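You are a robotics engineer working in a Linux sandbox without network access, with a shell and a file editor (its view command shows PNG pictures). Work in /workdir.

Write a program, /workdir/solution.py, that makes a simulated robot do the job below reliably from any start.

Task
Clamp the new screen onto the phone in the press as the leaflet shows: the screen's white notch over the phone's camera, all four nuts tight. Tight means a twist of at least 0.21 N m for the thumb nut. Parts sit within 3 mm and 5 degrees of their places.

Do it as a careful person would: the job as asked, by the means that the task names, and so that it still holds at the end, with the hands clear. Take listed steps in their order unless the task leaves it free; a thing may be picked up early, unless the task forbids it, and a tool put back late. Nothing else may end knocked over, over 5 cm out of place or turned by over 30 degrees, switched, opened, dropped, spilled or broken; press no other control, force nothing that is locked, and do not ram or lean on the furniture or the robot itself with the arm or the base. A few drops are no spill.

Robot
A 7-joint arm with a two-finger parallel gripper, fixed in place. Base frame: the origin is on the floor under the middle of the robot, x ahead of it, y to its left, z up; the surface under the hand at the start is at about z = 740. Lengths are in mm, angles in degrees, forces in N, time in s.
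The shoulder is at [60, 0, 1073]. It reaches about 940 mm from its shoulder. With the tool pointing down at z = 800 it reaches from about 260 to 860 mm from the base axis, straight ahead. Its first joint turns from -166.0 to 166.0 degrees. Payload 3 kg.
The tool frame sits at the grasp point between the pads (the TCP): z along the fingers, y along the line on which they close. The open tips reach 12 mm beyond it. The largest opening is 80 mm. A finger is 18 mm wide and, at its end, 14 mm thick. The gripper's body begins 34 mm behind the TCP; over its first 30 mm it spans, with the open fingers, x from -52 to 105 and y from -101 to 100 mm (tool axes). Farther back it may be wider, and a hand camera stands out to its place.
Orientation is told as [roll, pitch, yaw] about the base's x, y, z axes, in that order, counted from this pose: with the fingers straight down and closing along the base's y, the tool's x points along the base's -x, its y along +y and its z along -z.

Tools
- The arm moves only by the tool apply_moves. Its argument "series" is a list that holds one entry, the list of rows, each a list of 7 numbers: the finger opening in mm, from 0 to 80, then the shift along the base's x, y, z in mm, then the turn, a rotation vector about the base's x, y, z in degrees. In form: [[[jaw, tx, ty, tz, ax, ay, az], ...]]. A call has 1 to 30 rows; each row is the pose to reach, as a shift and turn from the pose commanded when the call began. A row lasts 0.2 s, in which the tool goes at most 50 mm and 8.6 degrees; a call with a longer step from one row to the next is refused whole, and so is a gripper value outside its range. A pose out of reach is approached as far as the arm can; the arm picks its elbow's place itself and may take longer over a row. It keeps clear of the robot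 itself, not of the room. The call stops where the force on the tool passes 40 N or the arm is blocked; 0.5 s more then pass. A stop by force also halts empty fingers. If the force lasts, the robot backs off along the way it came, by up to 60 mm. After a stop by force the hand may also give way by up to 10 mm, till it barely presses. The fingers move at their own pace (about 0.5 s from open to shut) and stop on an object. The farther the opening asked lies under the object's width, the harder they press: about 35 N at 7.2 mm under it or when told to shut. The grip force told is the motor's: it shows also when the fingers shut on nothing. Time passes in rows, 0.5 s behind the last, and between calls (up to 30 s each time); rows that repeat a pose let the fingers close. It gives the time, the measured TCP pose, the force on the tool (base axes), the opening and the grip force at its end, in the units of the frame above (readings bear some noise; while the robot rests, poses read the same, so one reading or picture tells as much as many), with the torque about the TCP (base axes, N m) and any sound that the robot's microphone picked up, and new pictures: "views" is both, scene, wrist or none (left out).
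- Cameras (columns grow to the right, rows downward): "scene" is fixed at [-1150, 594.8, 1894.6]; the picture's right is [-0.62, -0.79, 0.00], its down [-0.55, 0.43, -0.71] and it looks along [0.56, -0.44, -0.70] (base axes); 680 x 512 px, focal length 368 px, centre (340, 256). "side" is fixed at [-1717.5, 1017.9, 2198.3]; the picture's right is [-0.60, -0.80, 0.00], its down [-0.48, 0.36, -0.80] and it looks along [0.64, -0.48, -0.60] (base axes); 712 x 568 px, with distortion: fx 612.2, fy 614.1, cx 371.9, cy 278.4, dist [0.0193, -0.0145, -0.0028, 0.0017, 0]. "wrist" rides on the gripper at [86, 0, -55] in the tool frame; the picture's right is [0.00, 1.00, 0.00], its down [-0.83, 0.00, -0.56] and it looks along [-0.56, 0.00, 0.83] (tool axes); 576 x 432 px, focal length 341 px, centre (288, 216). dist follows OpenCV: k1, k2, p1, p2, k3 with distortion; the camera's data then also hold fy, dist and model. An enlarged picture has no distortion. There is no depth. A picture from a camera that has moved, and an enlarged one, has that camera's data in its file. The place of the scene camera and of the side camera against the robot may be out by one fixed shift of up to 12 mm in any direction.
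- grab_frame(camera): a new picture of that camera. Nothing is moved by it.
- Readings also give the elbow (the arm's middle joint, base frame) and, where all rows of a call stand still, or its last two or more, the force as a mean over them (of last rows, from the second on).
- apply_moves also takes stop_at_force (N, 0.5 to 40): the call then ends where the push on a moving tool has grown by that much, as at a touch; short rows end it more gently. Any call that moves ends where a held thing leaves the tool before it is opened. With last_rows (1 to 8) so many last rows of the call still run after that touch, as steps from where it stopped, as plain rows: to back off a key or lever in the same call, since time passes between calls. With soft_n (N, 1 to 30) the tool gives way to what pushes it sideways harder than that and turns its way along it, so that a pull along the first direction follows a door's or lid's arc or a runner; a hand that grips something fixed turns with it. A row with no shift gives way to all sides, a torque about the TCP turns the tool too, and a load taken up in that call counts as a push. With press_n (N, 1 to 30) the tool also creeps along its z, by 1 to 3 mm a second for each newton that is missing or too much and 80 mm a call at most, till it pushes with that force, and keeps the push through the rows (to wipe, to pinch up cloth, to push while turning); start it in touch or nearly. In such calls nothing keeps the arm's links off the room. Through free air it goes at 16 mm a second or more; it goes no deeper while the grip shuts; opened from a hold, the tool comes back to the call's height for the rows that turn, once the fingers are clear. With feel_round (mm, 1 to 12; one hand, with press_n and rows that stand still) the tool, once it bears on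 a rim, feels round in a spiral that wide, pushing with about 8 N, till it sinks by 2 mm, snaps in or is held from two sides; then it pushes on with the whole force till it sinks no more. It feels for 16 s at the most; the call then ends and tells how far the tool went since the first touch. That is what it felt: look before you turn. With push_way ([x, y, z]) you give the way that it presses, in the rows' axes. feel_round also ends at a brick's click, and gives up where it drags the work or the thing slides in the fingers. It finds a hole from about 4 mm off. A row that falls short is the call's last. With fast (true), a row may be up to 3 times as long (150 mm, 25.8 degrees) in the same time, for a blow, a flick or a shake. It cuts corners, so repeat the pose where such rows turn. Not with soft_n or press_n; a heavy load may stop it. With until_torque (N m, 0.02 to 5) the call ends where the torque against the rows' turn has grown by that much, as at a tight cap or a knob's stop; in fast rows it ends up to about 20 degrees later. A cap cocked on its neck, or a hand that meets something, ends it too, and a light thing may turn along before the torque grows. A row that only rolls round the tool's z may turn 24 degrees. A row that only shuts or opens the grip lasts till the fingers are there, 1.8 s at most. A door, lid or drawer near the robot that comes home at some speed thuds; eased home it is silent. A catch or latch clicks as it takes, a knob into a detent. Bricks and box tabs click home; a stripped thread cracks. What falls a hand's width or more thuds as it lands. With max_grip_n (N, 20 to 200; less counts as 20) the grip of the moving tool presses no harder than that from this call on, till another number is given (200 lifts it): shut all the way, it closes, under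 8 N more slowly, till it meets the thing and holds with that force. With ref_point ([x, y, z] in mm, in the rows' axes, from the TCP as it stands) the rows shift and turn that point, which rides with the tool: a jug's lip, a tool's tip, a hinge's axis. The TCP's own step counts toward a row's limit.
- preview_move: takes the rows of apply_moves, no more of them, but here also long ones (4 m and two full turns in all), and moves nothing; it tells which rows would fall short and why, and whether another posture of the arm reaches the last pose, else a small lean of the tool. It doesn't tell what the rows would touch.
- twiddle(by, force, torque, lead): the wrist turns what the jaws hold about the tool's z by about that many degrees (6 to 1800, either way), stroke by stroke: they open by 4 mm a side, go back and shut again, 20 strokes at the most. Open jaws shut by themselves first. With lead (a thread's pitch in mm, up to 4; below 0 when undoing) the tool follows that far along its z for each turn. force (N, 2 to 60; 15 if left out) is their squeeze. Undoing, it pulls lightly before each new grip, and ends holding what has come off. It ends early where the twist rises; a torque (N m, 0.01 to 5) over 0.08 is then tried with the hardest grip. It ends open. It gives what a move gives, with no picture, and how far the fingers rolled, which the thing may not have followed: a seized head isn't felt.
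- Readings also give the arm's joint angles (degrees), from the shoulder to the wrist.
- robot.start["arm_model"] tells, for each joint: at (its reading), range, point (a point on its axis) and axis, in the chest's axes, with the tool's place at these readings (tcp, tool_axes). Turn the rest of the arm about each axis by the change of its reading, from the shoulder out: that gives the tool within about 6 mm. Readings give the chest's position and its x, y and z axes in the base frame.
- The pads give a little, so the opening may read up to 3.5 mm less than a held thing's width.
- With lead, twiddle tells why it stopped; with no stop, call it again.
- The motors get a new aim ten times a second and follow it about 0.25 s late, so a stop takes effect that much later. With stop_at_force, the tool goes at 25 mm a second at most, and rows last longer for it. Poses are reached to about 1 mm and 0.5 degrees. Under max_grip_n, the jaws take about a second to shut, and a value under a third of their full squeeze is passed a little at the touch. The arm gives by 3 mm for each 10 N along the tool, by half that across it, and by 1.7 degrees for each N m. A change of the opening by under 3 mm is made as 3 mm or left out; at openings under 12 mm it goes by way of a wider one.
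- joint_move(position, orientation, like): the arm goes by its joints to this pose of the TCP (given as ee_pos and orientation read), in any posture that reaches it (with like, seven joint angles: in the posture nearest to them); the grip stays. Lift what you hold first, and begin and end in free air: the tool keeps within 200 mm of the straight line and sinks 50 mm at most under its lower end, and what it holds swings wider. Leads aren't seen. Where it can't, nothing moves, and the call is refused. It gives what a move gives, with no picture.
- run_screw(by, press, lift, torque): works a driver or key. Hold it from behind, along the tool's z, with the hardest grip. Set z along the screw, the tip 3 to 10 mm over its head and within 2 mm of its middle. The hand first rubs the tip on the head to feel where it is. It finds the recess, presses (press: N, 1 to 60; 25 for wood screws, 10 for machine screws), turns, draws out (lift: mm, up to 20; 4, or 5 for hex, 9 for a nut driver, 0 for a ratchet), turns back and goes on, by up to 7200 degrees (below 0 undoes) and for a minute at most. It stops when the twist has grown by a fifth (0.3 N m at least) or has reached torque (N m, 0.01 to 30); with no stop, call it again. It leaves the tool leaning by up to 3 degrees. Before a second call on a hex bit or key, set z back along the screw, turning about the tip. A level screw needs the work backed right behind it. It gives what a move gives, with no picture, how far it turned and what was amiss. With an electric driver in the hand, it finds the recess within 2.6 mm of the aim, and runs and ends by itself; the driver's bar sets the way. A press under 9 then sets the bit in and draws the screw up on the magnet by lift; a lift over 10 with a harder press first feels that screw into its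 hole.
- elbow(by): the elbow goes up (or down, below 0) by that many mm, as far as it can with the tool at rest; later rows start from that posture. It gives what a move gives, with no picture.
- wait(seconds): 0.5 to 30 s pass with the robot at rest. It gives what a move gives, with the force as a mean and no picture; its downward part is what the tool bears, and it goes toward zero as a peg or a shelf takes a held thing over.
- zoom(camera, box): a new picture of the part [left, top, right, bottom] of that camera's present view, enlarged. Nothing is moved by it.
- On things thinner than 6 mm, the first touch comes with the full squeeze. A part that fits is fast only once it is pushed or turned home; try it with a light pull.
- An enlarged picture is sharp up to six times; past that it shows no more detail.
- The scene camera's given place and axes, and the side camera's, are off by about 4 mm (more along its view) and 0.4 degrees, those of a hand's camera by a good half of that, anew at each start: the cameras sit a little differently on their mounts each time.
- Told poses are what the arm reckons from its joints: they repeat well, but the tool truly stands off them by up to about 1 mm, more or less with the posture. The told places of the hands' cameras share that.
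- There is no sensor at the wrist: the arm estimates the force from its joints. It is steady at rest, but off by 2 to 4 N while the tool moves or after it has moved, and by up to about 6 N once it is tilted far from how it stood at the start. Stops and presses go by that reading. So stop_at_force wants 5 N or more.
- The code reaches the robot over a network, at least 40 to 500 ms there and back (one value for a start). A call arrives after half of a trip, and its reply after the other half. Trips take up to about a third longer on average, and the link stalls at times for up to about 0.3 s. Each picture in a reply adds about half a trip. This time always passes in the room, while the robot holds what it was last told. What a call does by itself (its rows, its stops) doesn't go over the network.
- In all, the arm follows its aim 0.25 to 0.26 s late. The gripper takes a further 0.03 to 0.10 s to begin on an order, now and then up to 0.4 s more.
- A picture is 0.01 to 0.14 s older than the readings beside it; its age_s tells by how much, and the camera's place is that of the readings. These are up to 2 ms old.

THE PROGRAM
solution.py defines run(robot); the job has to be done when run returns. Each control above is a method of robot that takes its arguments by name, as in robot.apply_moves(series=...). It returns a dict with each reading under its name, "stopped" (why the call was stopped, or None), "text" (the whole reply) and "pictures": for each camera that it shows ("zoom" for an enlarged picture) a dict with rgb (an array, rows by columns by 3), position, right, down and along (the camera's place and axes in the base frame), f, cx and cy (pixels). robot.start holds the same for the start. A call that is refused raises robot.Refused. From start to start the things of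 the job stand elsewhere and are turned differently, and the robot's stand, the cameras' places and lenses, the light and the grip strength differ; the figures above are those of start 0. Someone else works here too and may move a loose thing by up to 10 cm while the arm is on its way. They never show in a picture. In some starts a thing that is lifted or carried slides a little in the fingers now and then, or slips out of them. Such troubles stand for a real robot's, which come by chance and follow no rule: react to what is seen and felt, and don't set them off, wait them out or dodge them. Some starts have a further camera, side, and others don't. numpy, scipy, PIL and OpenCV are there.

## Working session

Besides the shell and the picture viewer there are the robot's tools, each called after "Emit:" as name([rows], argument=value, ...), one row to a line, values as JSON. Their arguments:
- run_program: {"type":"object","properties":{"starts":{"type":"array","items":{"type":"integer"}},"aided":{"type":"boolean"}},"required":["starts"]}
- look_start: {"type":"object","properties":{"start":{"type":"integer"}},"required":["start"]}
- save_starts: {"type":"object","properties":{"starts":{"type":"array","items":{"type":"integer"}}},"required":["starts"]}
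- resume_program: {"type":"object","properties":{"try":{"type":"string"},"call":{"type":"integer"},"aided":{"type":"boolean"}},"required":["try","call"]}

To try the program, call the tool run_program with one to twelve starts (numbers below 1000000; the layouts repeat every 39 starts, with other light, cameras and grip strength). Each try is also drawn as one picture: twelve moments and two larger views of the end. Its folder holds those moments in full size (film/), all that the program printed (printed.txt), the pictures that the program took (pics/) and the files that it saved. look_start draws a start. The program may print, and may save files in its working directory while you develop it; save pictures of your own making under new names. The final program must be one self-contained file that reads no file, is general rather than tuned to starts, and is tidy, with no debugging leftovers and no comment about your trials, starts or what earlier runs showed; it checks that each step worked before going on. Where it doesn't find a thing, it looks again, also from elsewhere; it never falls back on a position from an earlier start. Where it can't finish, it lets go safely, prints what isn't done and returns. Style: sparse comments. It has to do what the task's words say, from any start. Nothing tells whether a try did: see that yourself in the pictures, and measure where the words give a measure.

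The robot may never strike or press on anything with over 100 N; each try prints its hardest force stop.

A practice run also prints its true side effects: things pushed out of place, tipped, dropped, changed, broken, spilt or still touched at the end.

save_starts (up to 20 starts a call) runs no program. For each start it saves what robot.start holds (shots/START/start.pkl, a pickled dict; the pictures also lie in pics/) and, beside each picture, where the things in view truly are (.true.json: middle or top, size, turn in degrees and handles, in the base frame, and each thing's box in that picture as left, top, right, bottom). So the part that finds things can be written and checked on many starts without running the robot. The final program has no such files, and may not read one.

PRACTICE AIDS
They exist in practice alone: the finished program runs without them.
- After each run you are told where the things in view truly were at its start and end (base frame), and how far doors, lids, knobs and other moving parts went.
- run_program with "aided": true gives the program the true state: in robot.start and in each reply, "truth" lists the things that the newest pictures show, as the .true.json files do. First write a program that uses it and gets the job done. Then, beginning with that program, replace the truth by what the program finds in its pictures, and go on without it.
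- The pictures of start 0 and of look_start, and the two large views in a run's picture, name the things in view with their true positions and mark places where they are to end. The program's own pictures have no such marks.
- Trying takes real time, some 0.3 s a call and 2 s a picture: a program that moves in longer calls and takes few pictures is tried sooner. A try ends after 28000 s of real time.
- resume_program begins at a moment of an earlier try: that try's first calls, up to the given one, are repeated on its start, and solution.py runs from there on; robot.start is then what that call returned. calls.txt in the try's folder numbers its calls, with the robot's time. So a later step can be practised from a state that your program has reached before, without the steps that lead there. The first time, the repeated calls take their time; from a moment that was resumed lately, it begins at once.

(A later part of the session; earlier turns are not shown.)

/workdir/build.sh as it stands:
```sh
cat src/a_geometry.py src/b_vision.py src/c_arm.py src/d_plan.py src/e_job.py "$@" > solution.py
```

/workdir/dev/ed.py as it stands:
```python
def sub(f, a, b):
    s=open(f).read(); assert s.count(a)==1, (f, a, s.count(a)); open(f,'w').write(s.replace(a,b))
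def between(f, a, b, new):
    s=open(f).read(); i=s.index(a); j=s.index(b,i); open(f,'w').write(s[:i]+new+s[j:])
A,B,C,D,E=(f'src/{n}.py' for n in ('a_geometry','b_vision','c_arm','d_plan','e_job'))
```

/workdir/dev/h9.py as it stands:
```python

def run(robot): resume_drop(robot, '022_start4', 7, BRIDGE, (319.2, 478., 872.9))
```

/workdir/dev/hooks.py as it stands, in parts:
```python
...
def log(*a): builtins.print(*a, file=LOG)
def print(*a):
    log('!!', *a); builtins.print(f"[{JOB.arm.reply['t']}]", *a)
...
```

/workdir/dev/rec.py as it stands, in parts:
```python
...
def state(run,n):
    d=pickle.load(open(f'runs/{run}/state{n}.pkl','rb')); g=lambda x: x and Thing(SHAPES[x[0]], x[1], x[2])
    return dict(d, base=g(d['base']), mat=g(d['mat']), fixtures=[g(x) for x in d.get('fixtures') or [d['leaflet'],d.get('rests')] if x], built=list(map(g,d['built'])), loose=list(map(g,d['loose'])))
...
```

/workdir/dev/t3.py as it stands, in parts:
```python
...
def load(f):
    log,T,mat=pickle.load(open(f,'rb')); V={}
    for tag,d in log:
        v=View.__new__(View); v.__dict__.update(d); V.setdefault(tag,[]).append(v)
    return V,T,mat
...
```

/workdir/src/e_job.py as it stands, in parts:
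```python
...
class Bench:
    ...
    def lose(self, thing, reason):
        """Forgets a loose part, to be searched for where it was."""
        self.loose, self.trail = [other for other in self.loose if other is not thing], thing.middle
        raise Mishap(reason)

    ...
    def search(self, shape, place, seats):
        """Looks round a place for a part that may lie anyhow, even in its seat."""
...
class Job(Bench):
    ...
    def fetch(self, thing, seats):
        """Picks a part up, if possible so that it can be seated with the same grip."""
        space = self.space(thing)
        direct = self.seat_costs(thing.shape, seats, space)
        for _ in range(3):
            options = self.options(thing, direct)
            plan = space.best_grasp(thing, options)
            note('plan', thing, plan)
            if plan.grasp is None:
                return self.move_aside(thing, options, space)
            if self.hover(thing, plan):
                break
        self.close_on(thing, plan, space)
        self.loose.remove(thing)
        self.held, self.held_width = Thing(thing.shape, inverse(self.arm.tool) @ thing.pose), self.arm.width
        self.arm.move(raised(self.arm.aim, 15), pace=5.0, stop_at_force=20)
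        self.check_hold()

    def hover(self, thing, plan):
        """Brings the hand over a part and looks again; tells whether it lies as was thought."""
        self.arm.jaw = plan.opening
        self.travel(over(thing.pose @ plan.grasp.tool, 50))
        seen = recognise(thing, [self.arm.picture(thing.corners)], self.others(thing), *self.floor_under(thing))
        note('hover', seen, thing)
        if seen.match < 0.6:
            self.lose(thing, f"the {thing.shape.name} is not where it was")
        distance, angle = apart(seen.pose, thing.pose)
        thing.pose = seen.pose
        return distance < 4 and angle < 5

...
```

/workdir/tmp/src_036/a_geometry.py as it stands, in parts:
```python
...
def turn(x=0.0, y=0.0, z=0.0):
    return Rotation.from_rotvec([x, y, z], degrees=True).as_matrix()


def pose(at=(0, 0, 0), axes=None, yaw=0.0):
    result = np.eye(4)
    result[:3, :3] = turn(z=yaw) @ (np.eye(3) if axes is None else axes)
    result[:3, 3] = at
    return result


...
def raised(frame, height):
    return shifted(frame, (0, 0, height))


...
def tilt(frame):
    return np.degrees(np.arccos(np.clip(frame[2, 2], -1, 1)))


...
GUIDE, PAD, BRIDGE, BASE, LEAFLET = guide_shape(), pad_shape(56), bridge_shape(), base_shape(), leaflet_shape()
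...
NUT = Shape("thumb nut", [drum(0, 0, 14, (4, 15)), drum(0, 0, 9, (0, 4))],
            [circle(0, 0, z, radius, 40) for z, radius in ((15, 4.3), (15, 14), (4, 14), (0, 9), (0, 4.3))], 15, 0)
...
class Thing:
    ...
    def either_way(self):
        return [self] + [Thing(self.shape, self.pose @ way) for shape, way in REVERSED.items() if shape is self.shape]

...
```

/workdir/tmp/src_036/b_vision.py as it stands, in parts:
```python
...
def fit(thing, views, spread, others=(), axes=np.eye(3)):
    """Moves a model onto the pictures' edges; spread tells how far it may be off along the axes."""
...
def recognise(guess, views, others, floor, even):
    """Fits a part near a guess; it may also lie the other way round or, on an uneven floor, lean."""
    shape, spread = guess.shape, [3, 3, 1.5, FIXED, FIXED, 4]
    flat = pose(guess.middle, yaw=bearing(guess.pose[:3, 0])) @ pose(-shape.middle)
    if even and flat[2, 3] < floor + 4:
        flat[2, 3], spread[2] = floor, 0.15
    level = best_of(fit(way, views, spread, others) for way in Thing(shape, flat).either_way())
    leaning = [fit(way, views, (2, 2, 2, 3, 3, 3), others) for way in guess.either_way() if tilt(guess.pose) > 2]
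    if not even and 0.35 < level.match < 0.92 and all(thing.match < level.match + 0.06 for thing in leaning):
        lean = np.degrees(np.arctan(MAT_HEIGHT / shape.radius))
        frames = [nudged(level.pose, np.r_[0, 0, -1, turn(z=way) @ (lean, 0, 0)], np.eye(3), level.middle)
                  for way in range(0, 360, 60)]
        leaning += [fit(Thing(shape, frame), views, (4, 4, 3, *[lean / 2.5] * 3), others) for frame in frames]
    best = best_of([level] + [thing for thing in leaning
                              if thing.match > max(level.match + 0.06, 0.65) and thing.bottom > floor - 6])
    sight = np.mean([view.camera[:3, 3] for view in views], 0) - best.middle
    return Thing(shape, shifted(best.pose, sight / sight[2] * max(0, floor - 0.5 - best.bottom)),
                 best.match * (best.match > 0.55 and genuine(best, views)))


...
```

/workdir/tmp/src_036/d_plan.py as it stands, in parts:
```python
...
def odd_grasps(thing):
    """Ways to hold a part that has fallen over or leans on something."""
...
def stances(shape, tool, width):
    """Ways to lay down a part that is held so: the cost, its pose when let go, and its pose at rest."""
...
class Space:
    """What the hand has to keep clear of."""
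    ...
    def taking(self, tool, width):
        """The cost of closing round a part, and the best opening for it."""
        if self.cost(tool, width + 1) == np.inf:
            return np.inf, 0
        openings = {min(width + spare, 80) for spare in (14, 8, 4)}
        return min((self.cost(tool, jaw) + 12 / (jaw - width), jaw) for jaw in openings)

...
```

```bash
cd /workdir && awk '$1+0>300 && $1+0<520 || (f && /^!!|^DROP/) {f=1; print} $1+0>520{exit}' runs/038_start212/log.txt | sed -E 's/nut\[[^]]*\][0-9.\/]* ?//g; s/(pad|phone|screen|bridge)\[[^]]*\][0-9.\/]* ?//g' | cut -c1-220; echo ...; awk '$1+0>1040 && $1+0<1180 {print}' runs/038_start212/log.txt | sed -E 's/nut\[[^]]*\][0-9.\/]* ?//g; s/(pad|phone|screen|bridge)\[[^]]*\][0-9.\/]* ?//g' | cut -c1-220
```

```text
304.7   hover: match 0.88 at [559.99  67.77 772.27] moved [-0.17  0.66 -0.44] [ 0.56 -1.13 -1.13] err [-1.01 -0.23  1.27] yaw 129 tilt 90 #36
310.8   down: off [-0.32  0.5  -0.11] [-0.    0.07  0.1 ] F [0.4, -0.8, 1.4] w 33.6 0.0 q7 -93.6 
312.4   gripped: off [-0.32  0.5   0.09] [-0.    0.07  0.1 ] F [0.1, -0.8, 1.8] w 20.0 23.9 q7 -93.5 
314.1   park: match 1.00 at [460.3   37.1  760.22] moved [0. 0. 0.] [0. 0. 0.]  #36
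318.5   held: match 0.88 at [458.94  36.89 785.88] moved [-1.4   0.24  0.17] [-0.27  0.33  0.13] err [-1.06 -0.11  0.88] yaw -172 tilt 90 #37
330.5 parts: guide[498, 541, 757]0.99 guide[459, 36, 763]0.95/89
330.5 PLAN corner guide cost 20.4 tips [0.   8.28 9.09] pitch 63 tilt 26 open 40 twist -64 wd 306
340.4   hover: match 0.00 at [459.75  37.32 763.7 ] moved [0.65 1.07 0.88] [74.94 47.68  0.65]  #39
!! Trying again: the corner guide is not where it was.
340.4 UNWIND [74.3, 21.9, -64.5, 156.8, -48.3, 6.1, 119.2]
363.6 parts: guide[481, -18, 761]0.84/89 guide[481, -18, 761]0.82/90 guide[481, -18, 761]0.80/90
363.6 parts: guide[498, 541, 757]0.99 guide[481, -18, 761]0.83/90
363.6 PLAN corner guide cost 30.9 tips [11.5  6.5 10. ] pitch 90 tilt 0 open 34 twist 22 wd 355
379.3   hover: match 0.87 at [480.43 -17.06 760.64] moved [-0.32  1.03 -0.52] [-117.66  -49.38  126.73] err [-0.57  0.94  1.64] yaw 15 tilt 90 #43
379.3 PLAN corner guide cost 31.0 tips [ 6.5 11.5 10. ] pitch 90 tilt 3 open 34 twist 25 wd 356
382.5   hover: match 0.95 at [480.33 -17.41 760.73] moved [-0.09 -0.35  0.09] [ 118.53   48.52 -126.18] err [-0.67  0.59  1.73] yaw 15 tilt 90 #44
382.5 PLAN corner guide cost 30.9 tips [11.5  6.5 10. ] pitch 90 tilt 1 open 34 twist 22 wd 353
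385.8   hover: match 0.93 at [480.51 -17.43 760.6 ] moved [ 0.18 -0.02 -0.13] [-119.05  -47.46  126.2 ] err [-0.49  0.57  1.6 ] yaw 15 tilt 90 #45
395.0     stop: stopped in row 3: the force on the tool changed by as much as was asked; the commanded pose now lies on the ro [478.9, -17.6, 796.5] [-1.3, 1.1, -0.3]
395.0   down: off [-1.12 -0.21 42.4 ] [-0.41  2.64 -1.2 ] F [-1.3, 1.1, -0.3] w 33.8 0.1 q7 54.4 stopped in row 3: the force on the tool changed by as much as was aske
!! Trying again: the fingers did not get hold of the corner guide.
408.3 UNWIND [56.1, -30.5, -55.8, 147.7, -16.8, 58.8, 67.7]
423.0 parts: guide[481, -18, 761]0.81/91 guide[481, -18, 761]0.80/91 guide[481, -18, 761]0.72/90
423.0 parts: guide[498, 541, 757]0.99 guide[481, -18, 761]0.81/91 
423.0 PLAN corner guide cost 23.9 tips [ 8.28 -0.    9.09] pitch 63 tilt 28 open 40 twist 113 wd 398
437.7   hover: match 0.00 at [483.36 -21.95 757.24] moved [ 2.8  -3.73 -3.66] [36.33 91.62 73.88] err [ 2.36 -3.95 -1.76] yaw 14 tilt 90 #49
!! Trying again: the corner guide is not where it was.
456.2 parts: guide[481, -18, 761]0.88/90 guide[481, -18, 761]0.88/90 guide[481, -18, 761]0.88/90
456.2 parts: guide[498, 541, 757]0.99 guide[481, -18, 761]0.87/90
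456.2 PLAN corner guide cost 23.9 tips [ 8.28 -0.    9.09] pitch 63 tilt 27 open 40 twist 113 wd 397
470.8   hover: match 0.00 at [480.91 -18.06 760.41] moved [ 0.3   0.14 -0.3 ] [ 0.04 -0.15 -0.25] err [-0.09 -0.06  1.41] yaw 14 tilt 90 #53
!! Trying again: the corner guide is not where it was.
489.5 parts: guide[481, -18, 761]0.89/90 guide[481, -18, 761]0.88/90 guide[481, -18, 761]0.81/90
489.5 parts: guide[498, 541, 757]0.99 guide[481, -18, 761]0.88/90
489.5 PLAN corner guide cost 24.2 tips [ 8.28 -0.    9.09] pitch 63 tilt 27 open 40 twist 114 wd 398
504.1   hover: match 0.00 at [483.32 -21.52 757.18] moved [ 2.54 -3.32 -3.47] [34.32 93.02 75.34] err [ 2.32 -3.52 -1.82] yaw 14 tilt 90 #57
!! Trying again: the corner guide is not where it was.
...
1048.2   hover: match 0.00 at [480.08 -15.17 761.02] moved [-0.49  3.46 -0.07] [ 119.85   45.4  -126.32] err [-0.92  2.83  2.02] yaw 14 tilt 90 #121
1066.8 parts: guide[481, -19, 761]0.89/90 guide[481, -19, 761]0.88/91 guide[481, -19, 761]0.82/90
1066.8 parts: guide[498, 541, 757]0.99 guide[481, -19, 761]0.89/90
1066.8 PLAN corner guide cost 23.8 tips [ 8.28 -0.    9.09] pitch 63 tilt 27 open 40 twist 114 wd 398
1066.8 UNWIND [45.9, -19.4, -51.3, 146.0, -35.2, 41.9, -116.7]
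1085.0   hover: match 0.66 at [480.88 -18.12 760.23] moved [ 0.08  0.69 -0.69] [ 0.07 -0.07 -0.41] err [-0.12 -0.12  1.23] yaw 14 tilt 90 #125
1091.3   down: off [-0.14  0.09  0.28] [-0.24  0.19 -0.11] F [1.2, -0.8, 2.5] w 39.7 0.1 q7 -155.6 
1092.8   gripped: off [-0.14  0.09  0.28] [-0.24  0.19 -0.11] F [1.2, -0.9, 2.4] w 25.6 23.9 q7 -155.6 
1094.5   park: match 1.00 at [460.36 -82.9  757.22] moved [0. 0. 0.] [0. 0. 0.]  #125
1102.8   held: match 0.95 at [459.25 -82.49 788.49] moved [-1.43  1.14  0.96] [ 0.44 -0.06  0.38] err [0.25 0.51 1.49] yaw 150 tilt 12 #126
1105.4     stop: stopped in row 5: the force on the tool changed by as much as was asked; the commanded pose now lies on the ro [462.9, -84.9, 789.1] [1.0, -0.6, 7.0]
1114.2 parts: guide[498, 541, 757]0.99 guide[464, -86, 757]0.84
1114.2 PLAN corner guide cost 1.5 tips [0.  6.5 5. ] pitch 0 tilt 0 open 40 twist 72 wd 338
1114.2 UNWIND [51.8, -11.8, -61.2, 140.7, -17.2, 65.0, -6.4]
1125.4   hover: match 0.84 at [463.19 -85.18 757.32] moved [-0.55  0.64  0.09] [-0.   -0.   -0.52] err [-0.81 -0.18  1.32] yaw 148 tilt 0 #128
1131.9   down: off [ 0.7   0.23 -0.32] [-0.14 -0.03 -0.1 ] F [0.3, -0.8, 0.5] w 40.0 0.1 q7 -68.1 
1133.4   gripped: off [ 0.5   0.23 -0.32] [-0.14 -0.03 -0.1 ] F [0.4, -1.0, 0.4] w 25.6 23.8 q7 -68.1 
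1139.5   held: match 0.86 at [531.92  94.   825.24] moved [-0.53 -0.25  0.03] [-0.   -0.   -0.06] err [-1.08  1.    1.24] yaw 85 tilt 0 #129
1139.5   base: match 0.87 at [590.37  60.53 774.36] moved [0.47 0.5  0.52] [-0.    0.    0.11] err [-0.63  0.53  1.36] yaw 174 tilt 0 #130
1147.1     stop: stopped in row 11: the force on the tool changed by as much as was asked; the commanded pose now lies on the r [527.2, 94.9, 784.6] [0.7, -1.1, 1.3]
1147.1   seated: off [ 0.11 -0.08  8.28] [-0.07  0.3  -0.06] F [0.7, -1.1, 1.3] w 25.8 23.9 q7 12.8 stopped in row 11: the force on the tool changed by as much as was ask
1153.7     stop: stopped in row 6: it sank and bears again, or is held from two sides; the commanded pose is now the measured o [526.5, 94.9, 776.2] [0.2, -1.5, 1.3]
1153.7   felt: off [-0.59 -0.08 -0.12] [-0.11 -0.09 -0.46] F [0.2, -1.5, 1.3] w 25.8 23.5 q7 13.1 stopped in row 6: it sank and bears again, or is held from two sides; 
1158.4   check: match 0.98 at [532.23  94.41 769.3 ] moved [-0.38 -0.09 -0.07] [-0.22 -0.16 -0.46] err [-0.77  0.41  1.3 ] yaw 84 tilt 0 #131
1164.3 parts: guide[498, 542, 757]0.98
1164.3 PLAN corner guide cost 1.2 tips [6.5 0.  5. ] pitch 0 tilt 0 open 40 twist 33 wd 622
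1171.8   hover: match 0.96 at [498.04 541.84 757.3 ] moved [-0.01  0.28  0.08] [ 0.   -0.    0.01] err [-0.96 -0.16  1.3 ] yaw 85 tilt 0 #133
1178.0   down: off [ 0.35  0.09 -0.5 ] [-0.01 -0.1  -0.16] F [1.4, -2.1, 1.9] w 39.8 0.1 q7 -22.8 
1179.5   gripped: off [ 0.35  0.09 -0.4 ] [-0.01 -0.1  -0.16] F [1.2, -2.2, 1.7] w 25.6 23.5 q7 -22.8 
```

```bash
cd /workdir && awk '/DROP clamp/{k++} k==2{n++; print} n>48{exit}' runs/038_start212/log.txt | sed -E 's/nut\[[^]]*\][0-9.\/]* ?//g' | cut -c1-230; grep -n "passed its limit" runs/038_start212/log.txt runs/038_start20[36]/log.txt | grep stop: | cut -c1-200
```

```text
DROP clamp bridge over [25.81  0.07 83.94]
1844.1 SLIP [615.2  57.1 851. ] w 33.4 DEV: the held thing left the tool
!! Trying again: the clamp bridge slipped out of the fingers.
1864.2 parts: bridge[600, 58, 776]0.92 bridge[600, 58, 776]0.91 bridge[600, 58, 776]0.91
1864.2 parts: bridge[599, 58, 776]0.91
1864.2 PLAN clamp bridge cost inf
1864.2 ASIDE [-8.56 79.54  0.  ] top True tilt 180 cost 3.8 at [599.43  58.02 803.84]
1911.3   drawn: off [ 0.12  0.24 -3.64] [-0.01  0.1   0.26] F [0.2, -1.0, 1.5] w 0.0 19.0 q7 -13.4 
1916.7 parts: 
!! Trying again: the clamp bridge was not seen where it had been.
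1933.3 parts: bridge[600, 65, 776]0.96 bridge[600, 65, 776]0.96 bridge[600, 65, 776]0.96
1933.3 parts: bridge[600, 65, 776]0.96
1933.3 PLAN clamp bridge cost inf
1933.3 ASIDE [-8.41 69.49  0.  ] top True tilt 164 cost 5.7 at [596.53  64.95 805.79]
1980.3   drawn: off [-0.31 -2.05 -6.09] [-0.36 -0.25 -0.01] F [-0.8, -6.4, 6.5] w 0.0 18.9 q7 -38.0 
1986.2 parts: 
!! Trying again: the clamp bridge was not seen where it had been.
1986.2 UNWIND [64.7, 23.8, -54.4, 110.6, 14.0, 74.6, -23.4]
2007.1 parts: bridge[601, 65, 776]0.95 bridge[601, 66, 776]0.95 bridge[601, 66, 776]0.95
2007.1 parts: bridge[601, 66, 776]0.95
2007.1 PLAN clamp bridge cost inf
2007.1 ASIDE [-8.41 69.49  0.  ] top True tilt 164 cost 7.7 at [604.39  65.9  805.99]
2053.2     stop: stopped in row 15: the force on the tool passed its limit at 40 N (the readings are from after the stop); the  [599.5, 113.4, 803.9] [0.3, -0.7, 4.5]
2053.2   drawn: off [  3.52 -21.99  -2.09] [-0.38 -0.05 -0.09] F [0.3, -0.7, 4.5] w 0.0 0.2 q7 0.8 stopped in row 15: the force on the tool passed its limit at 40 N (the
2058.7 parts: 
!! Trying again: the clamp bridge was not seen where it had been.
2075.3 parts: bridge[601, 65, 775]0.96 bridge[601, 65, 775]0.96 bridge[601, 65, 775]0.96
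2075.3 parts: bridge[601, 65, 775]0.96
2075.3 PLAN clamp bridge cost inf
2075.3 ASIDE [-8.33 69.5   0.  ] top True tilt 180 cost 12.1 at [600.76  64.8  803.34]
2123.5     stop: stopped in row 13: the force on the tool passed its limit at 40 N (the readings are from after the stop); the  [596.3, 105.6, 801.8] [1.5, -1.2, 2.3]
2123.5   drawn: off [  3.87 -28.7   -1.54] [0.   0.   0.17] F [1.5, -1.2, 2.3] w 0.0 0.1 q7 76.7 stopped in row 13: the force on the tool passed its limit at 40 N (the
2131.5 parts: 
!! Trying again: the clamp bridge was not seen where it had been.
2148.4 parts: bridge[602, 66, 776]0.95 bridge[602, 66, 776]0.95 bridge[602, 66, 776]0.95
2148.4 parts: bridge[602, 66, 776]0.95
2148.4 PLAN clamp bridge cost inf
2148.4 ASIDE [-8.44 69.49  0.  ] top True tilt 180 cost 14.5 at [601.69  65.77 803.53]
2191.6   drawn: off [-0.95  1.15 -4.43] [-0.14  0.29  0.28] F [-0.5, 0.0, 1.4] w 0.0 19.0 q7 -175.1 
2200.8 parts: 
!! Trying again: the clamp bridge was not seen where it had been.
2217.4 parts: bridge[601, 65, 775]0.96 bridge[601, 65, 775]0.96 bridge[601, 65, 775]0.96
2217.4 parts: bridge[601, 65, 775]0.96
2217.4 PLAN clamp bridge cost inf
2217.4 ASIDE [-8.36 69.5   0.  ] top True tilt 148 cost 13.7 at [594.92  64.37 806.12]
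2259.4     stop: stopped in row 3: the force on the tool passed its limit at 40 N (the readings are from after the stop); the c [594.7, 64.0, 805.1] [-1.2, 0.4, 0.7]
2264.1   drawn: off [-0.36 -1.37 -7.12] [-0.16 -0.12 -0.37] F [-0.8, -4.1, 5.8] w 0.8 1.7 q7 -116.1 
2271.4 parts: 
!! Trying again: the clamp bridge was not seen where it had been.
runs/038_start212/log.txt:363:2053.2     stop: stopped in row 15: the force on the tool passed its limit at 40 N (the readings are from after the stop); the  [599.5, 113.4, 803.9] [0.3, -0.7, 4.5]
runs/038_start212/log.txt:371:2123.5     stop: stopped in row 13: the force on the tool passed its limit at 40 N (the readings are from after the stop); the  [596.3, 105.6, 801.8] [1.5, -1.2, 2.3]
runs/038_start212/log.txt:386:2259.4     stop: stopped in row 3: the force on the tool passed its limit at 40 N (the readings are from after the stop); the c [594.7, 64.0, 805.1] [-1.2, 0.4, 0.7]
runs/038_start212/log.txt:402:2405.5     stop: stopped in row 5: the force on the tool passed its limit at 40 N (the readings are from after the stop); the c [599.8, 61.5, 804.0] [-0.3, -1.3, 2.6]
runs/038_start212/log.txt:410:2479.2     stop: stopped in row 3: the force on the tool passed its limit at 40 N (the readings are from after the stop); the c [598.6, 69.8, 804.2] [0.0, -0.7, 0.7]
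runs/038_start212/log.txt:425:2615.6     stop: stopped in row 2: the force on the tool passed its limit at 40 N (the readings are from after the stop); the c [597.6, 65.8, 803.9] [-0.4, -0.5, 1.3]
runs/038_start203/log.txt:64:262.3     stop: stopped in row 12: the force on the tool passed its limit at 40 N (the readings are from after the stop); the  [265.3, 517.5, 796.7] [-1.0, -1.1, 0.4]
runs/038_start206/log.txt:39:183.4     stop: stopped in row 1: the force on the tool passed its limit at 40 N (the readings are from after the stop); the c [231.4, 536.2, 762.1] [-0.5, -1.9, -2.1]
```

```bash
cd /workdir && ls runs/038_start212/pics | head -5; ls runs/038_start212/pics | wc -l; ls dev; python3 - <<'E'
import glob,cv2,numpy as np
f=sorted(glob.glob('runs/038_start212/pics/*zoom*.png'))
print(len(f), f[:2])
ims=[cv2.resize(cv2.imread(f[k-1]),(432,324)) for k in (39,43,45,49,53,125)]
cv2.imwrite('tmp/v1.png',np.vstack([np.hstack(ims[:3]),np.hstack(ims[3:])]))
E
```

```text
000_scene.json
000_scene.png
000_side.json
000_side.png
000_wrist.json
562
brief.sh
drop.py
e1.py
e2.py
e3.py
e4.py
ed.py
g1.py
g2.py
g3.py
geo.py
h1.py
h2.py
h3.py
h4.py
h5.py
h6.py
h7.py
h8.py
h9.py
hooks.py
lay.py
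lib.py
mkres.sh
mont.py
nu.py
rec.py
res.py
st.py
sum.py
t1.py
t2.py
t3.py
t4.py
t5.py
t6.py
tq.py
u1.py
u2.py
u3.py
v1.py
v2.py
v3.py
v4.py
v5.py
v6.py
v7.py
v8.py
z.py
278 ['runs/038_start212/pics/003_zoom.png', 'runs/038_start212/pics/007_zoom.png']
```

View /workdir/tmp/v1.png

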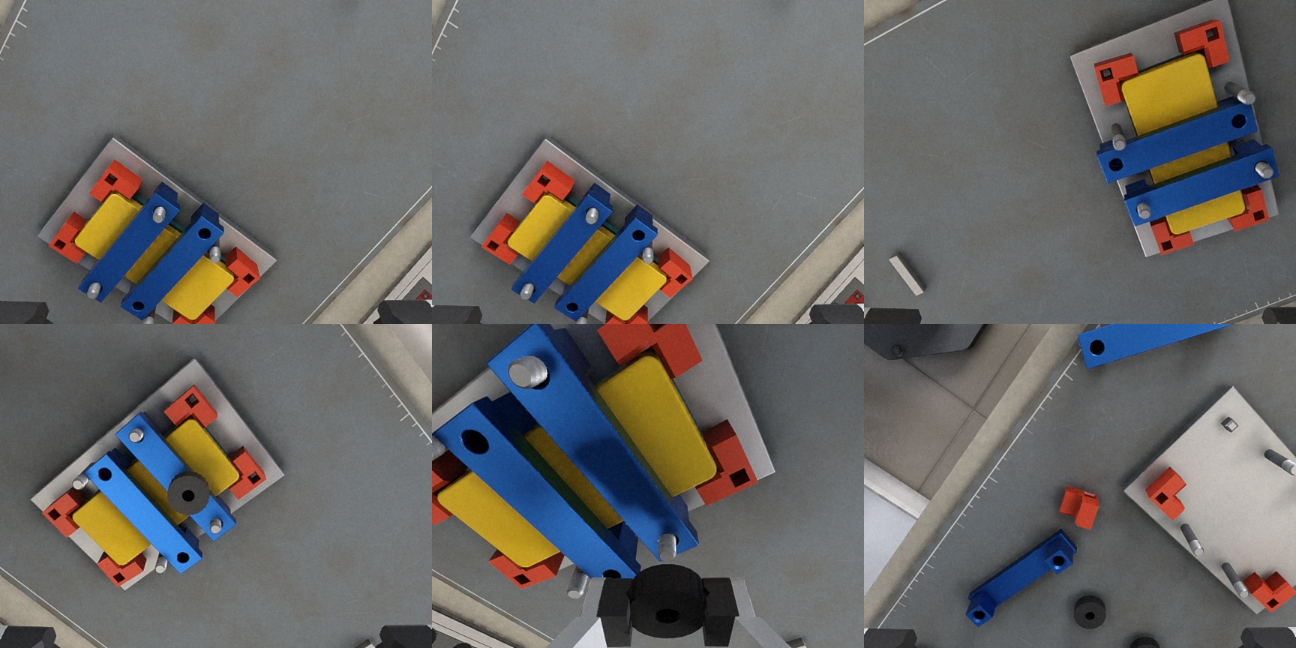

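```bash
cd /workdir && cat > dev/show.py <<'E'
import glob,cv2,sys,numpy as np
f=sorted(glob.glob(f'runs/{sys.argv[1]}/pics/*zoom*.png'),key=lambda s:int(s.split('/')[-1].split('_')[0]))
ks=list(map(int,sys.argv[2:]))
ims=[cv2.putText(cv2.resize(cv2.imread(f[k-1]),(400,300)),str(k),(5,20),0,0.6,(255,255,0),1) for k in ks]
ims+=[ims[0]*0]*(-len(ims)%3)
cv2.imwrite('tmp/v1.png',np.vstack([np.hstack(ims[i:i+3]) for i in range(0,len(ims),3)]))
print([f[k-1].split('/')[-1] for k in ks])
E
python3 dev/show.py 038_start212 39 43 45 49 53 125; cat dev/lib.py dev/mkres.sh dev/res.py dev/rec.py | head -120
```

```text
['203_zoom.png', '219_zoom.png', '225_zoom.png', '246_zoom.png', '261_zoom.png', '514_zoom.png']
import numpy as np, cv2, pickle, time
from scipy.spatial.transform import Rotation as Rot
R0 = np.diag([-1.0, 1.0, -1.0])
def ori2R(o): return Rot.from_euler('xyz', o, degrees=True).as_matrix() @ R0
def R2ori(R): return Rot.from_matrix(R @ R0.T).as_euler('xyz', degrees=True)
def Rz(a): return Rot.from_euler('z', a, degrees=True).as_matrix()
def Ry(a): return Rot.from_euler('y', a, degrees=True).as_matrix()
def tool(yaw, pitch=0): return Rz(yaw) @ Ry(pitch) @ R0
class Arm:
    def __init__(s, robot):
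        s.r = robot; s.take(robot.start); s.jaw = robot.start['gripper_width']
        s.cp, s.cR = s.p.copy(), s.R.copy()
    def take(s, o):
        s.o = o; s.p = np.array(o['ee_pos'], float); s.R = ori2R(o['orientation']); return o
    def go(s, p=None, R=None, jaw=None, step=45, astep=8, hold=0, **kw):
        p = s.cp if p is None else np.array(p, float); R = s.cR if R is None else R
        if jaw is not None: s.jaw = jaw
        d = p - s.cp; rv = Rot.from_matrix(R @ s.cR.T).as_rotvec(degrees=True)
        n = max(1, int(np.ceil(max(np.linalg.norm(d) / step, np.linalg.norm(rv) / astep))))
        done = 0
        views = kw.pop('views', 'none')
        while done < n:
            m = min(30 - hold, n - done)
            rows = [[s.jaw, *(d * (k + 1) / n), *(rv * (k + 1) / n)] for k in range(m)]
            done += m
            if done == n: rows += [rows[-1]] * hold
            rows = [[float(x) for x in r] for r in rows]
            o = s.take(s.r.apply_moves(series=[rows], views=views if done == n else 'none', **kw))
            if o['stopped']:
                s.cp, s.cR = s.p.copy(), s.R.copy()
                return o
            s.cp = s.cp + d * m / n; s.cR = Rot.from_rotvec(rv * m / n, degrees=True).as_matrix() @ s.cR
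        return o
    def look(s, target, dist, yaw, pitch=0, views='wrist'):
        R = tool(yaw, pitch)
        cam = np.array(target, float) - dist * (R @ np.array([-0.562, 0, 0.827]))
        return s.go(cam - R @ np.array([86, 0, -55.]), R, views=views, hold=2)
def short(o):
    return {k: o[k] for k in ['t','ee_pos','orientation','force','torque','gripper_width','grasp_force','stopped']}
# usage: mkres.sh run k  -> builds a resume program for the k-th slip of that run, prints the call
python3 - $1 $2 <<'EOP'
import sys,re
run,k=sys.argv[1],int(sys.argv[2]); found=[]
for l in open(f'runs/{run}/log.txt'):
    m=re.match(r'saved state(\d+)',l)
    if m: n=int(m.group(1))
    m=re.match(r'(\S+) SLIP \[(.*?)\]',l)
    if m: found.append((n,m.group(1),m.group(2).split()))
n,t,p=found[k]
shape=(['GUIDE']*4+['PHONE','SCREEN','PAD']+['BRIDGE']*2+['NUT']*4)[n]
open('dev/h9.py','w').write(f"\ndef run(robot): resume_drop(robot, '{run}', {n}, {shape}, ({', '.join(p)}))\n")
print(shape,t,[l.strip() for l in open(f'runs/{run}/calls.txt') if f' {t} s' in l])
EOP
sh build.sh dev/hooks.py dev/res.py dev/h9.py

def resume_drop(robot, run, n, shape, place):
    job = load_state(robot, f'/workdir/runs/{run}/state{n}.pkl')
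    alike = [t for t in job.loose if t.shape is shape]
    job.loose.remove(min(alike, key=lambda t: np.linalg.norm(t.middle - job.base.middle)))
    job.trail = np.array(place, float); job.arm.move(raised(job.arm.aim, 50), pace=15.0)
    seats = {GUIDE: [pose((*(PEG - 6.5) * way, PLATE), yaw=bearing(way) - 45) for way in QUADRANTS],
             PHONE: job.phone_seats(), SCREEN: job.built and [raised(job.built[-1].pose, PHONE.height)],
             PAD: job.built and [raised(job.built[-1].pose, SCREEN.height) @ pose(yaw=yaw) for yaw in (0, 180)],
             BRIDGE: [pose((x, 0, PLATE), yaw=yaw) for x in (-STUD[0], STUD[0]) for yaw in (90, -90)],
             NUT: [pose((*STUD * way, STUD_TOP - 3), yaw=yaw) for yaw in range(0, 360, 40) for way in QUADRANTS]}[shape]
    try:
        job.install(shape, seats); print('DONE')
    except Stuck as e:
        print('STUCK', e)
import sys,pickle,time,glob,re,json,os
exec(''.join(open(f'src/{f}.py').read() for f in ('a_geometry','b_vision','c_arm','d_plan','e_job')))
np.set_printoptions(precision=2,suppress=True,legacy='1.25') if np.__version__>='2' else np.set_printoptions(precision=2,suppress=True)
SHAPES = {s.name: s for s in (GUIDE, PHONE, SCREEN, PAD, BRIDGE, NUT, BASE, MAT, LEAFLET, RESTS)}
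NOM=pose(CAMERA_AT, turn(y=-CAMERA_LEAN) @ turn(z=90))
def draw(view, things, others=(), s=2, col=(0,255,0)):
    im=cv2.resize(view.rgb[...,::-1],None,fx=s,fy=s,interpolation=cv2.INTER_CUBIC)
    for t in things:
        P=apply(t.pose,t.shape.edges[view.sees(t,others),:3])
        for u in view.project(P)[0]: cv2.circle(im,tuple(np.round(((u+.5)*s-.5)*8).astype(int).tolist()),9,col,-1,16,3)
    return im
def state(run,n):
    d=pickle.load(open(f'runs/{run}/state{n}.pkl','rb')); g=lambda x: x and Thing(SHAPES[x[0]], x[1], x[2])
    return dict(d, base=g(d['base']), mat=g(d['mat']), fixtures=[g(x) for x in d.get('fixtures') or [d['leaflet'],d.get('rests')] if x], built=list(map(g,d['built'])), loose=list(map(g,d['loose'])))
def zoom(run,k,jaw,mount):
    f=sorted(glob.glob(f'runs/{run}/pics/*_zoom.png'),key=lambda f:int(f.split('/')[-1].split('_')[0]))[k-1]
    p=json.load(open(f[:-3]+'json')); p['rgb']=cv2.imread(f)[...,::-1].copy()
    v=View(p,np.eye(4),jaw,mount); v.tool=v.told@inverse(NOM); return v
def vec(s): return np.array(s.split(),float)
def records(run):
    n=0; shape=None
    for l in open(f'runs/{run}/log.txt'):
        if l.startswith('saved state'): n=int(re.search(r'state(\d+)',l).group(1))
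        m=re.match(r'\S+ PLAN (.*) cost',l)
        if m: shape=SHAPES[m.group(1)]
        m=re.match(r'\S+\s+(\w+): match (\S+) at \[(.*?)\] moved \[(.*?)\] \[(.*?)\] (?:err \[(.*?)\] yaw (\S+) tilt (\S+))? ?#(\d+)',l)
        if m and m.group(6): yield dict(tag=m.group(1),n=n,shape=shape,match=float(m.group(2)),at=vec(m.group(3)),moved=vec(m.group(4)),rot=vec(m.group(5)),true=vec(m.group(3))-vec(m.group(6)),yaw=float(m.group(7)),tilt=float(m.group(8)),k=int(m.group(9)))
RUNS=[f.split('/')[1] for f in sorted(glob.glob('runs/014_*'))]
```

View /workdir/tmp/v1.png

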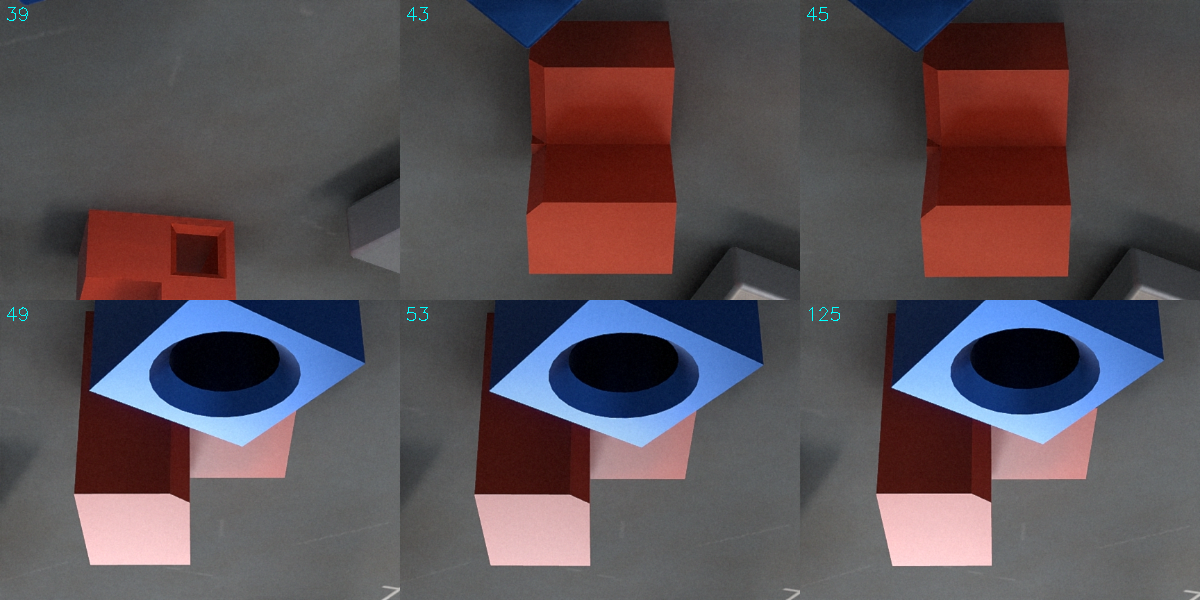

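```bash
cd /workdir && python3 - <<'E'
import glob,re,pickle,numpy as np,os
for f in sorted(glob.glob('runs/*/log.txt')):
    L=open(f).read().split('\n'); d=os.path.dirname(f)
    if not os.path.exists(d+'/state0.pkl'): continue
    try: b=pickle.load(open(d+'/state0.pkl','rb'))['base'][1]
    except Exception as e: continue
    for i,l in enumerate(L):
        m=re.match(r'(\S+) SLIP \[(.*?)\] w \S+ (.*)',l)
        if m and 'DEV' not in l:
            g=[x for x in L[:i] if 'gripped' in x]
            h=[x for x in L[:i] if 'hover' in x]
            if not g: continue
            p=np.array(m.group(2).split(),float); q=np.array(re.search(r'at \[(.*?)\]',h[-1]).group(1).split(),float)
            print(d[5:], L[i+1][17:40], 'dt %.1f'%(float(m.group(1))-float(g[-1].split()[0])), 'from pick %.0f'%np.hypot(*(p-q)[:2]), 'to base %.0f'%np.hypot(*(p-b[:3,3])[:2]), 'z %.0f'%p[2])
E
```

```text
018_start1 the screen slipped out  dt 5.9 from pick 179 to base 16 z 826
018_start13 the phone slipped out o dt 4.9 from pick 84 to base 233 z 813
018_start13 the phone slipped out o dt 9.8 from pick 255 to base 2 z 808
018_start15 the corner guide slippe dt 6.4 from pick 367 to base 72 z 832
018_start2 the phone slipped out o dt 7.2 from pick 236 to base 134 z 838
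018_start23 the clamp bridge slippe dt 1.3 from pick 1 to base 523 z 795
018_start23 the thumb nut slipped o dt 5.9 from pick 151 to base 201 z 804
019_start0 the thumb nut slipped o dt 1.5 from pick 1 to base 455 z 776
019_start1 the corner guide slippe dt 4.1 from pick 73 to base 195 z 793
019_start1 the thumb nut slipped o dt 5.0 from pick 98 to base 325 z 793
019_start2 the clamp bridge slippe dt 4.2 from pick 80 to base 171 z 834
022_start4 the clamp bridge slippe dt 6.3 from pick 47 to base 140 z 833
030_start10 the clamp bridge slippe dt 1.8 from pick 0 to base 168 z 798
030_start10 the clamp bridge slippe dt 5.2 from pick 95 to base 76 z 848
031_start10 topped in row 1: the he dt 8.3 from pick 310 to base 2 z 832
034_start20 the clamp bridge slippe dt 3.8 from pick 61 to base 211 z 811
034_start20 the thumb nut slipped o dt 6.9 from pick 151 to base 179 z 799
035_start15 the screen slipped out  dt 5.5 from pick 257 to base 10 z 827
035_start16 the screen slipped out  dt 4.0 from pick 58 to base 134 z 807
035_start23 the phone slipped out o dt 1.6 from pick 2 to base 207 z 779
035_start26 the thumb nut slipped o dt 5.6 from pick 59 to base 150 z 794
035_start28 the corner guide slippe dt 5.0 from pick 176 to base 53 z 836
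038_start203 the screen slipped out  dt 5.1 from pick 134 to base 0 z 825
038_start203 the clamp bridge slippe dt 1.5 from pick 0 to base 196 z 797
038_start203 the thumb nut slipped o dt 6.0 from pick 64 to base 413 z 787
```

```bash
cd /workdir && cp -r src tmp/src_038 && python3 - <<'E'
exec(open('dev/ed.py').read())
# hysteresis
sub(B, """    leaning = [fit(way, views, (2, 2, 2, 3, 3, 3), others) for way in guess.either_way() if tilt(guess.pose) > 2]
""", """    leaning = [fit(way, views, (2, 2, 2, 3, 3, 3), others) for way in guess.either_way() if tilt(guess.pose) > 2]
    for other_way in leaning[1:]:  # a toppled part looks much the same both ways, so a change needs clear evidence
        other_way.match -= 0.1 * (other_way.match < leaning[0].match + 0.1)
""")
sub(E, """            if self.hover(thing, plan):
                break
        self.close_on""", """            if self.hover(thing, plan):
                break
        else:
            self.failures.append(self.arm.tool)
            self.lose(thing, f"the {thing.shape.name} looks different in each picture")
        self.close_on""")
sub(E, """        if seen.match < 0.6:
            self.lose(thing, f"the {thing.shape.name} is not where it was")""", """        if seen.match < 0.6:
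            self.failures.append(self.arm.tool)
            self.lose(thing, f"the {thing.shape.name} is not where it was")""")
E
grep -n "def odd_grasps" -A12 src/d_plan.py | head -3; python3 - <<'E'
import os; os.chdir('/workdir')
exec(open('dev/rec.py').read())
st=state('038_start200',9); mat=st['mat']; sp=Space(mat,[st['base']]+st['fixtures'])
for shape,axes in ((NUT,turn(x=90)),(GUIDE,turn(x=-90)),(GUIDE,turn(x=90)),(BRIDGE,turn(y=90)),(BRIDGE,turn(x=90))):
    t=Thing(shape,pose((450,300,0),axes)@pose(-shape.middle)); t.pose=raised(t.pose,746-t.bottom)
    t0=time.time(); g=list(odd_grasps(t)); t1=time.time()
    c=np.array([min((w[0] for w in stances(shape,x.tool,x.width)),default=np.inf) for x in g]); t2=time.time()
    ok=np.array([sp.taking(t.pose@x.tool,x.width)[0] for x in g]); t3=time.time()
    tot=c+ok+[x.cost for x in g]
    print(shape.name,len(g),'%.1f %.1f %.1f'%(t1-t0,t2-t1,t3-t2),np.histogram(c[c<99],[0,3,6,9,12,18,24,36,99])[0],np.histogram(c[ok<99],[0,3,6,9,12,18,24,36,99])[0], np.sort(tot)[:4])
E
```

```text
48:def odd_grasps(thing):
49-    """Ways to hold a part that has fallen over or leans on something."""
50-    itself = Space(None, [Thing(thing.shape, pose())])
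thumb nut 546 0.3 3.0 0.2 [124  42  25  11  25 279  22   0] [ 0  2  4  4  6 62  0  0] [10.19 10.27 10.32 11.66]
corner guide 135 0.1 0.4 0.1 [  5   1   3   0   3 114   5   1] [ 0  0  0  0  0 18  0  0] [21.56 21.94 22.38 22.56]
corner guide 135 0.1 0.4 0.2 [ 12   3   0   3   2 114   1   0] [ 0  3  0  3  2 79  0  0] [ 9.1   9.17  9.51 14.14]
clamp bridge 260 0.3 0.7 0.6 [ 94  18   9   1  13 122   0   3] [ 71  18   9   1  13 117   0   0] [5.08 5.33 5.53 5.78]
clamp bridge 128 0.1 0.4 0.2 [ 0  0  0  0  0 92 20 16] [ 0  0  0  0  0 38 16 10] [24.   24.05 24.43 24.45]
```

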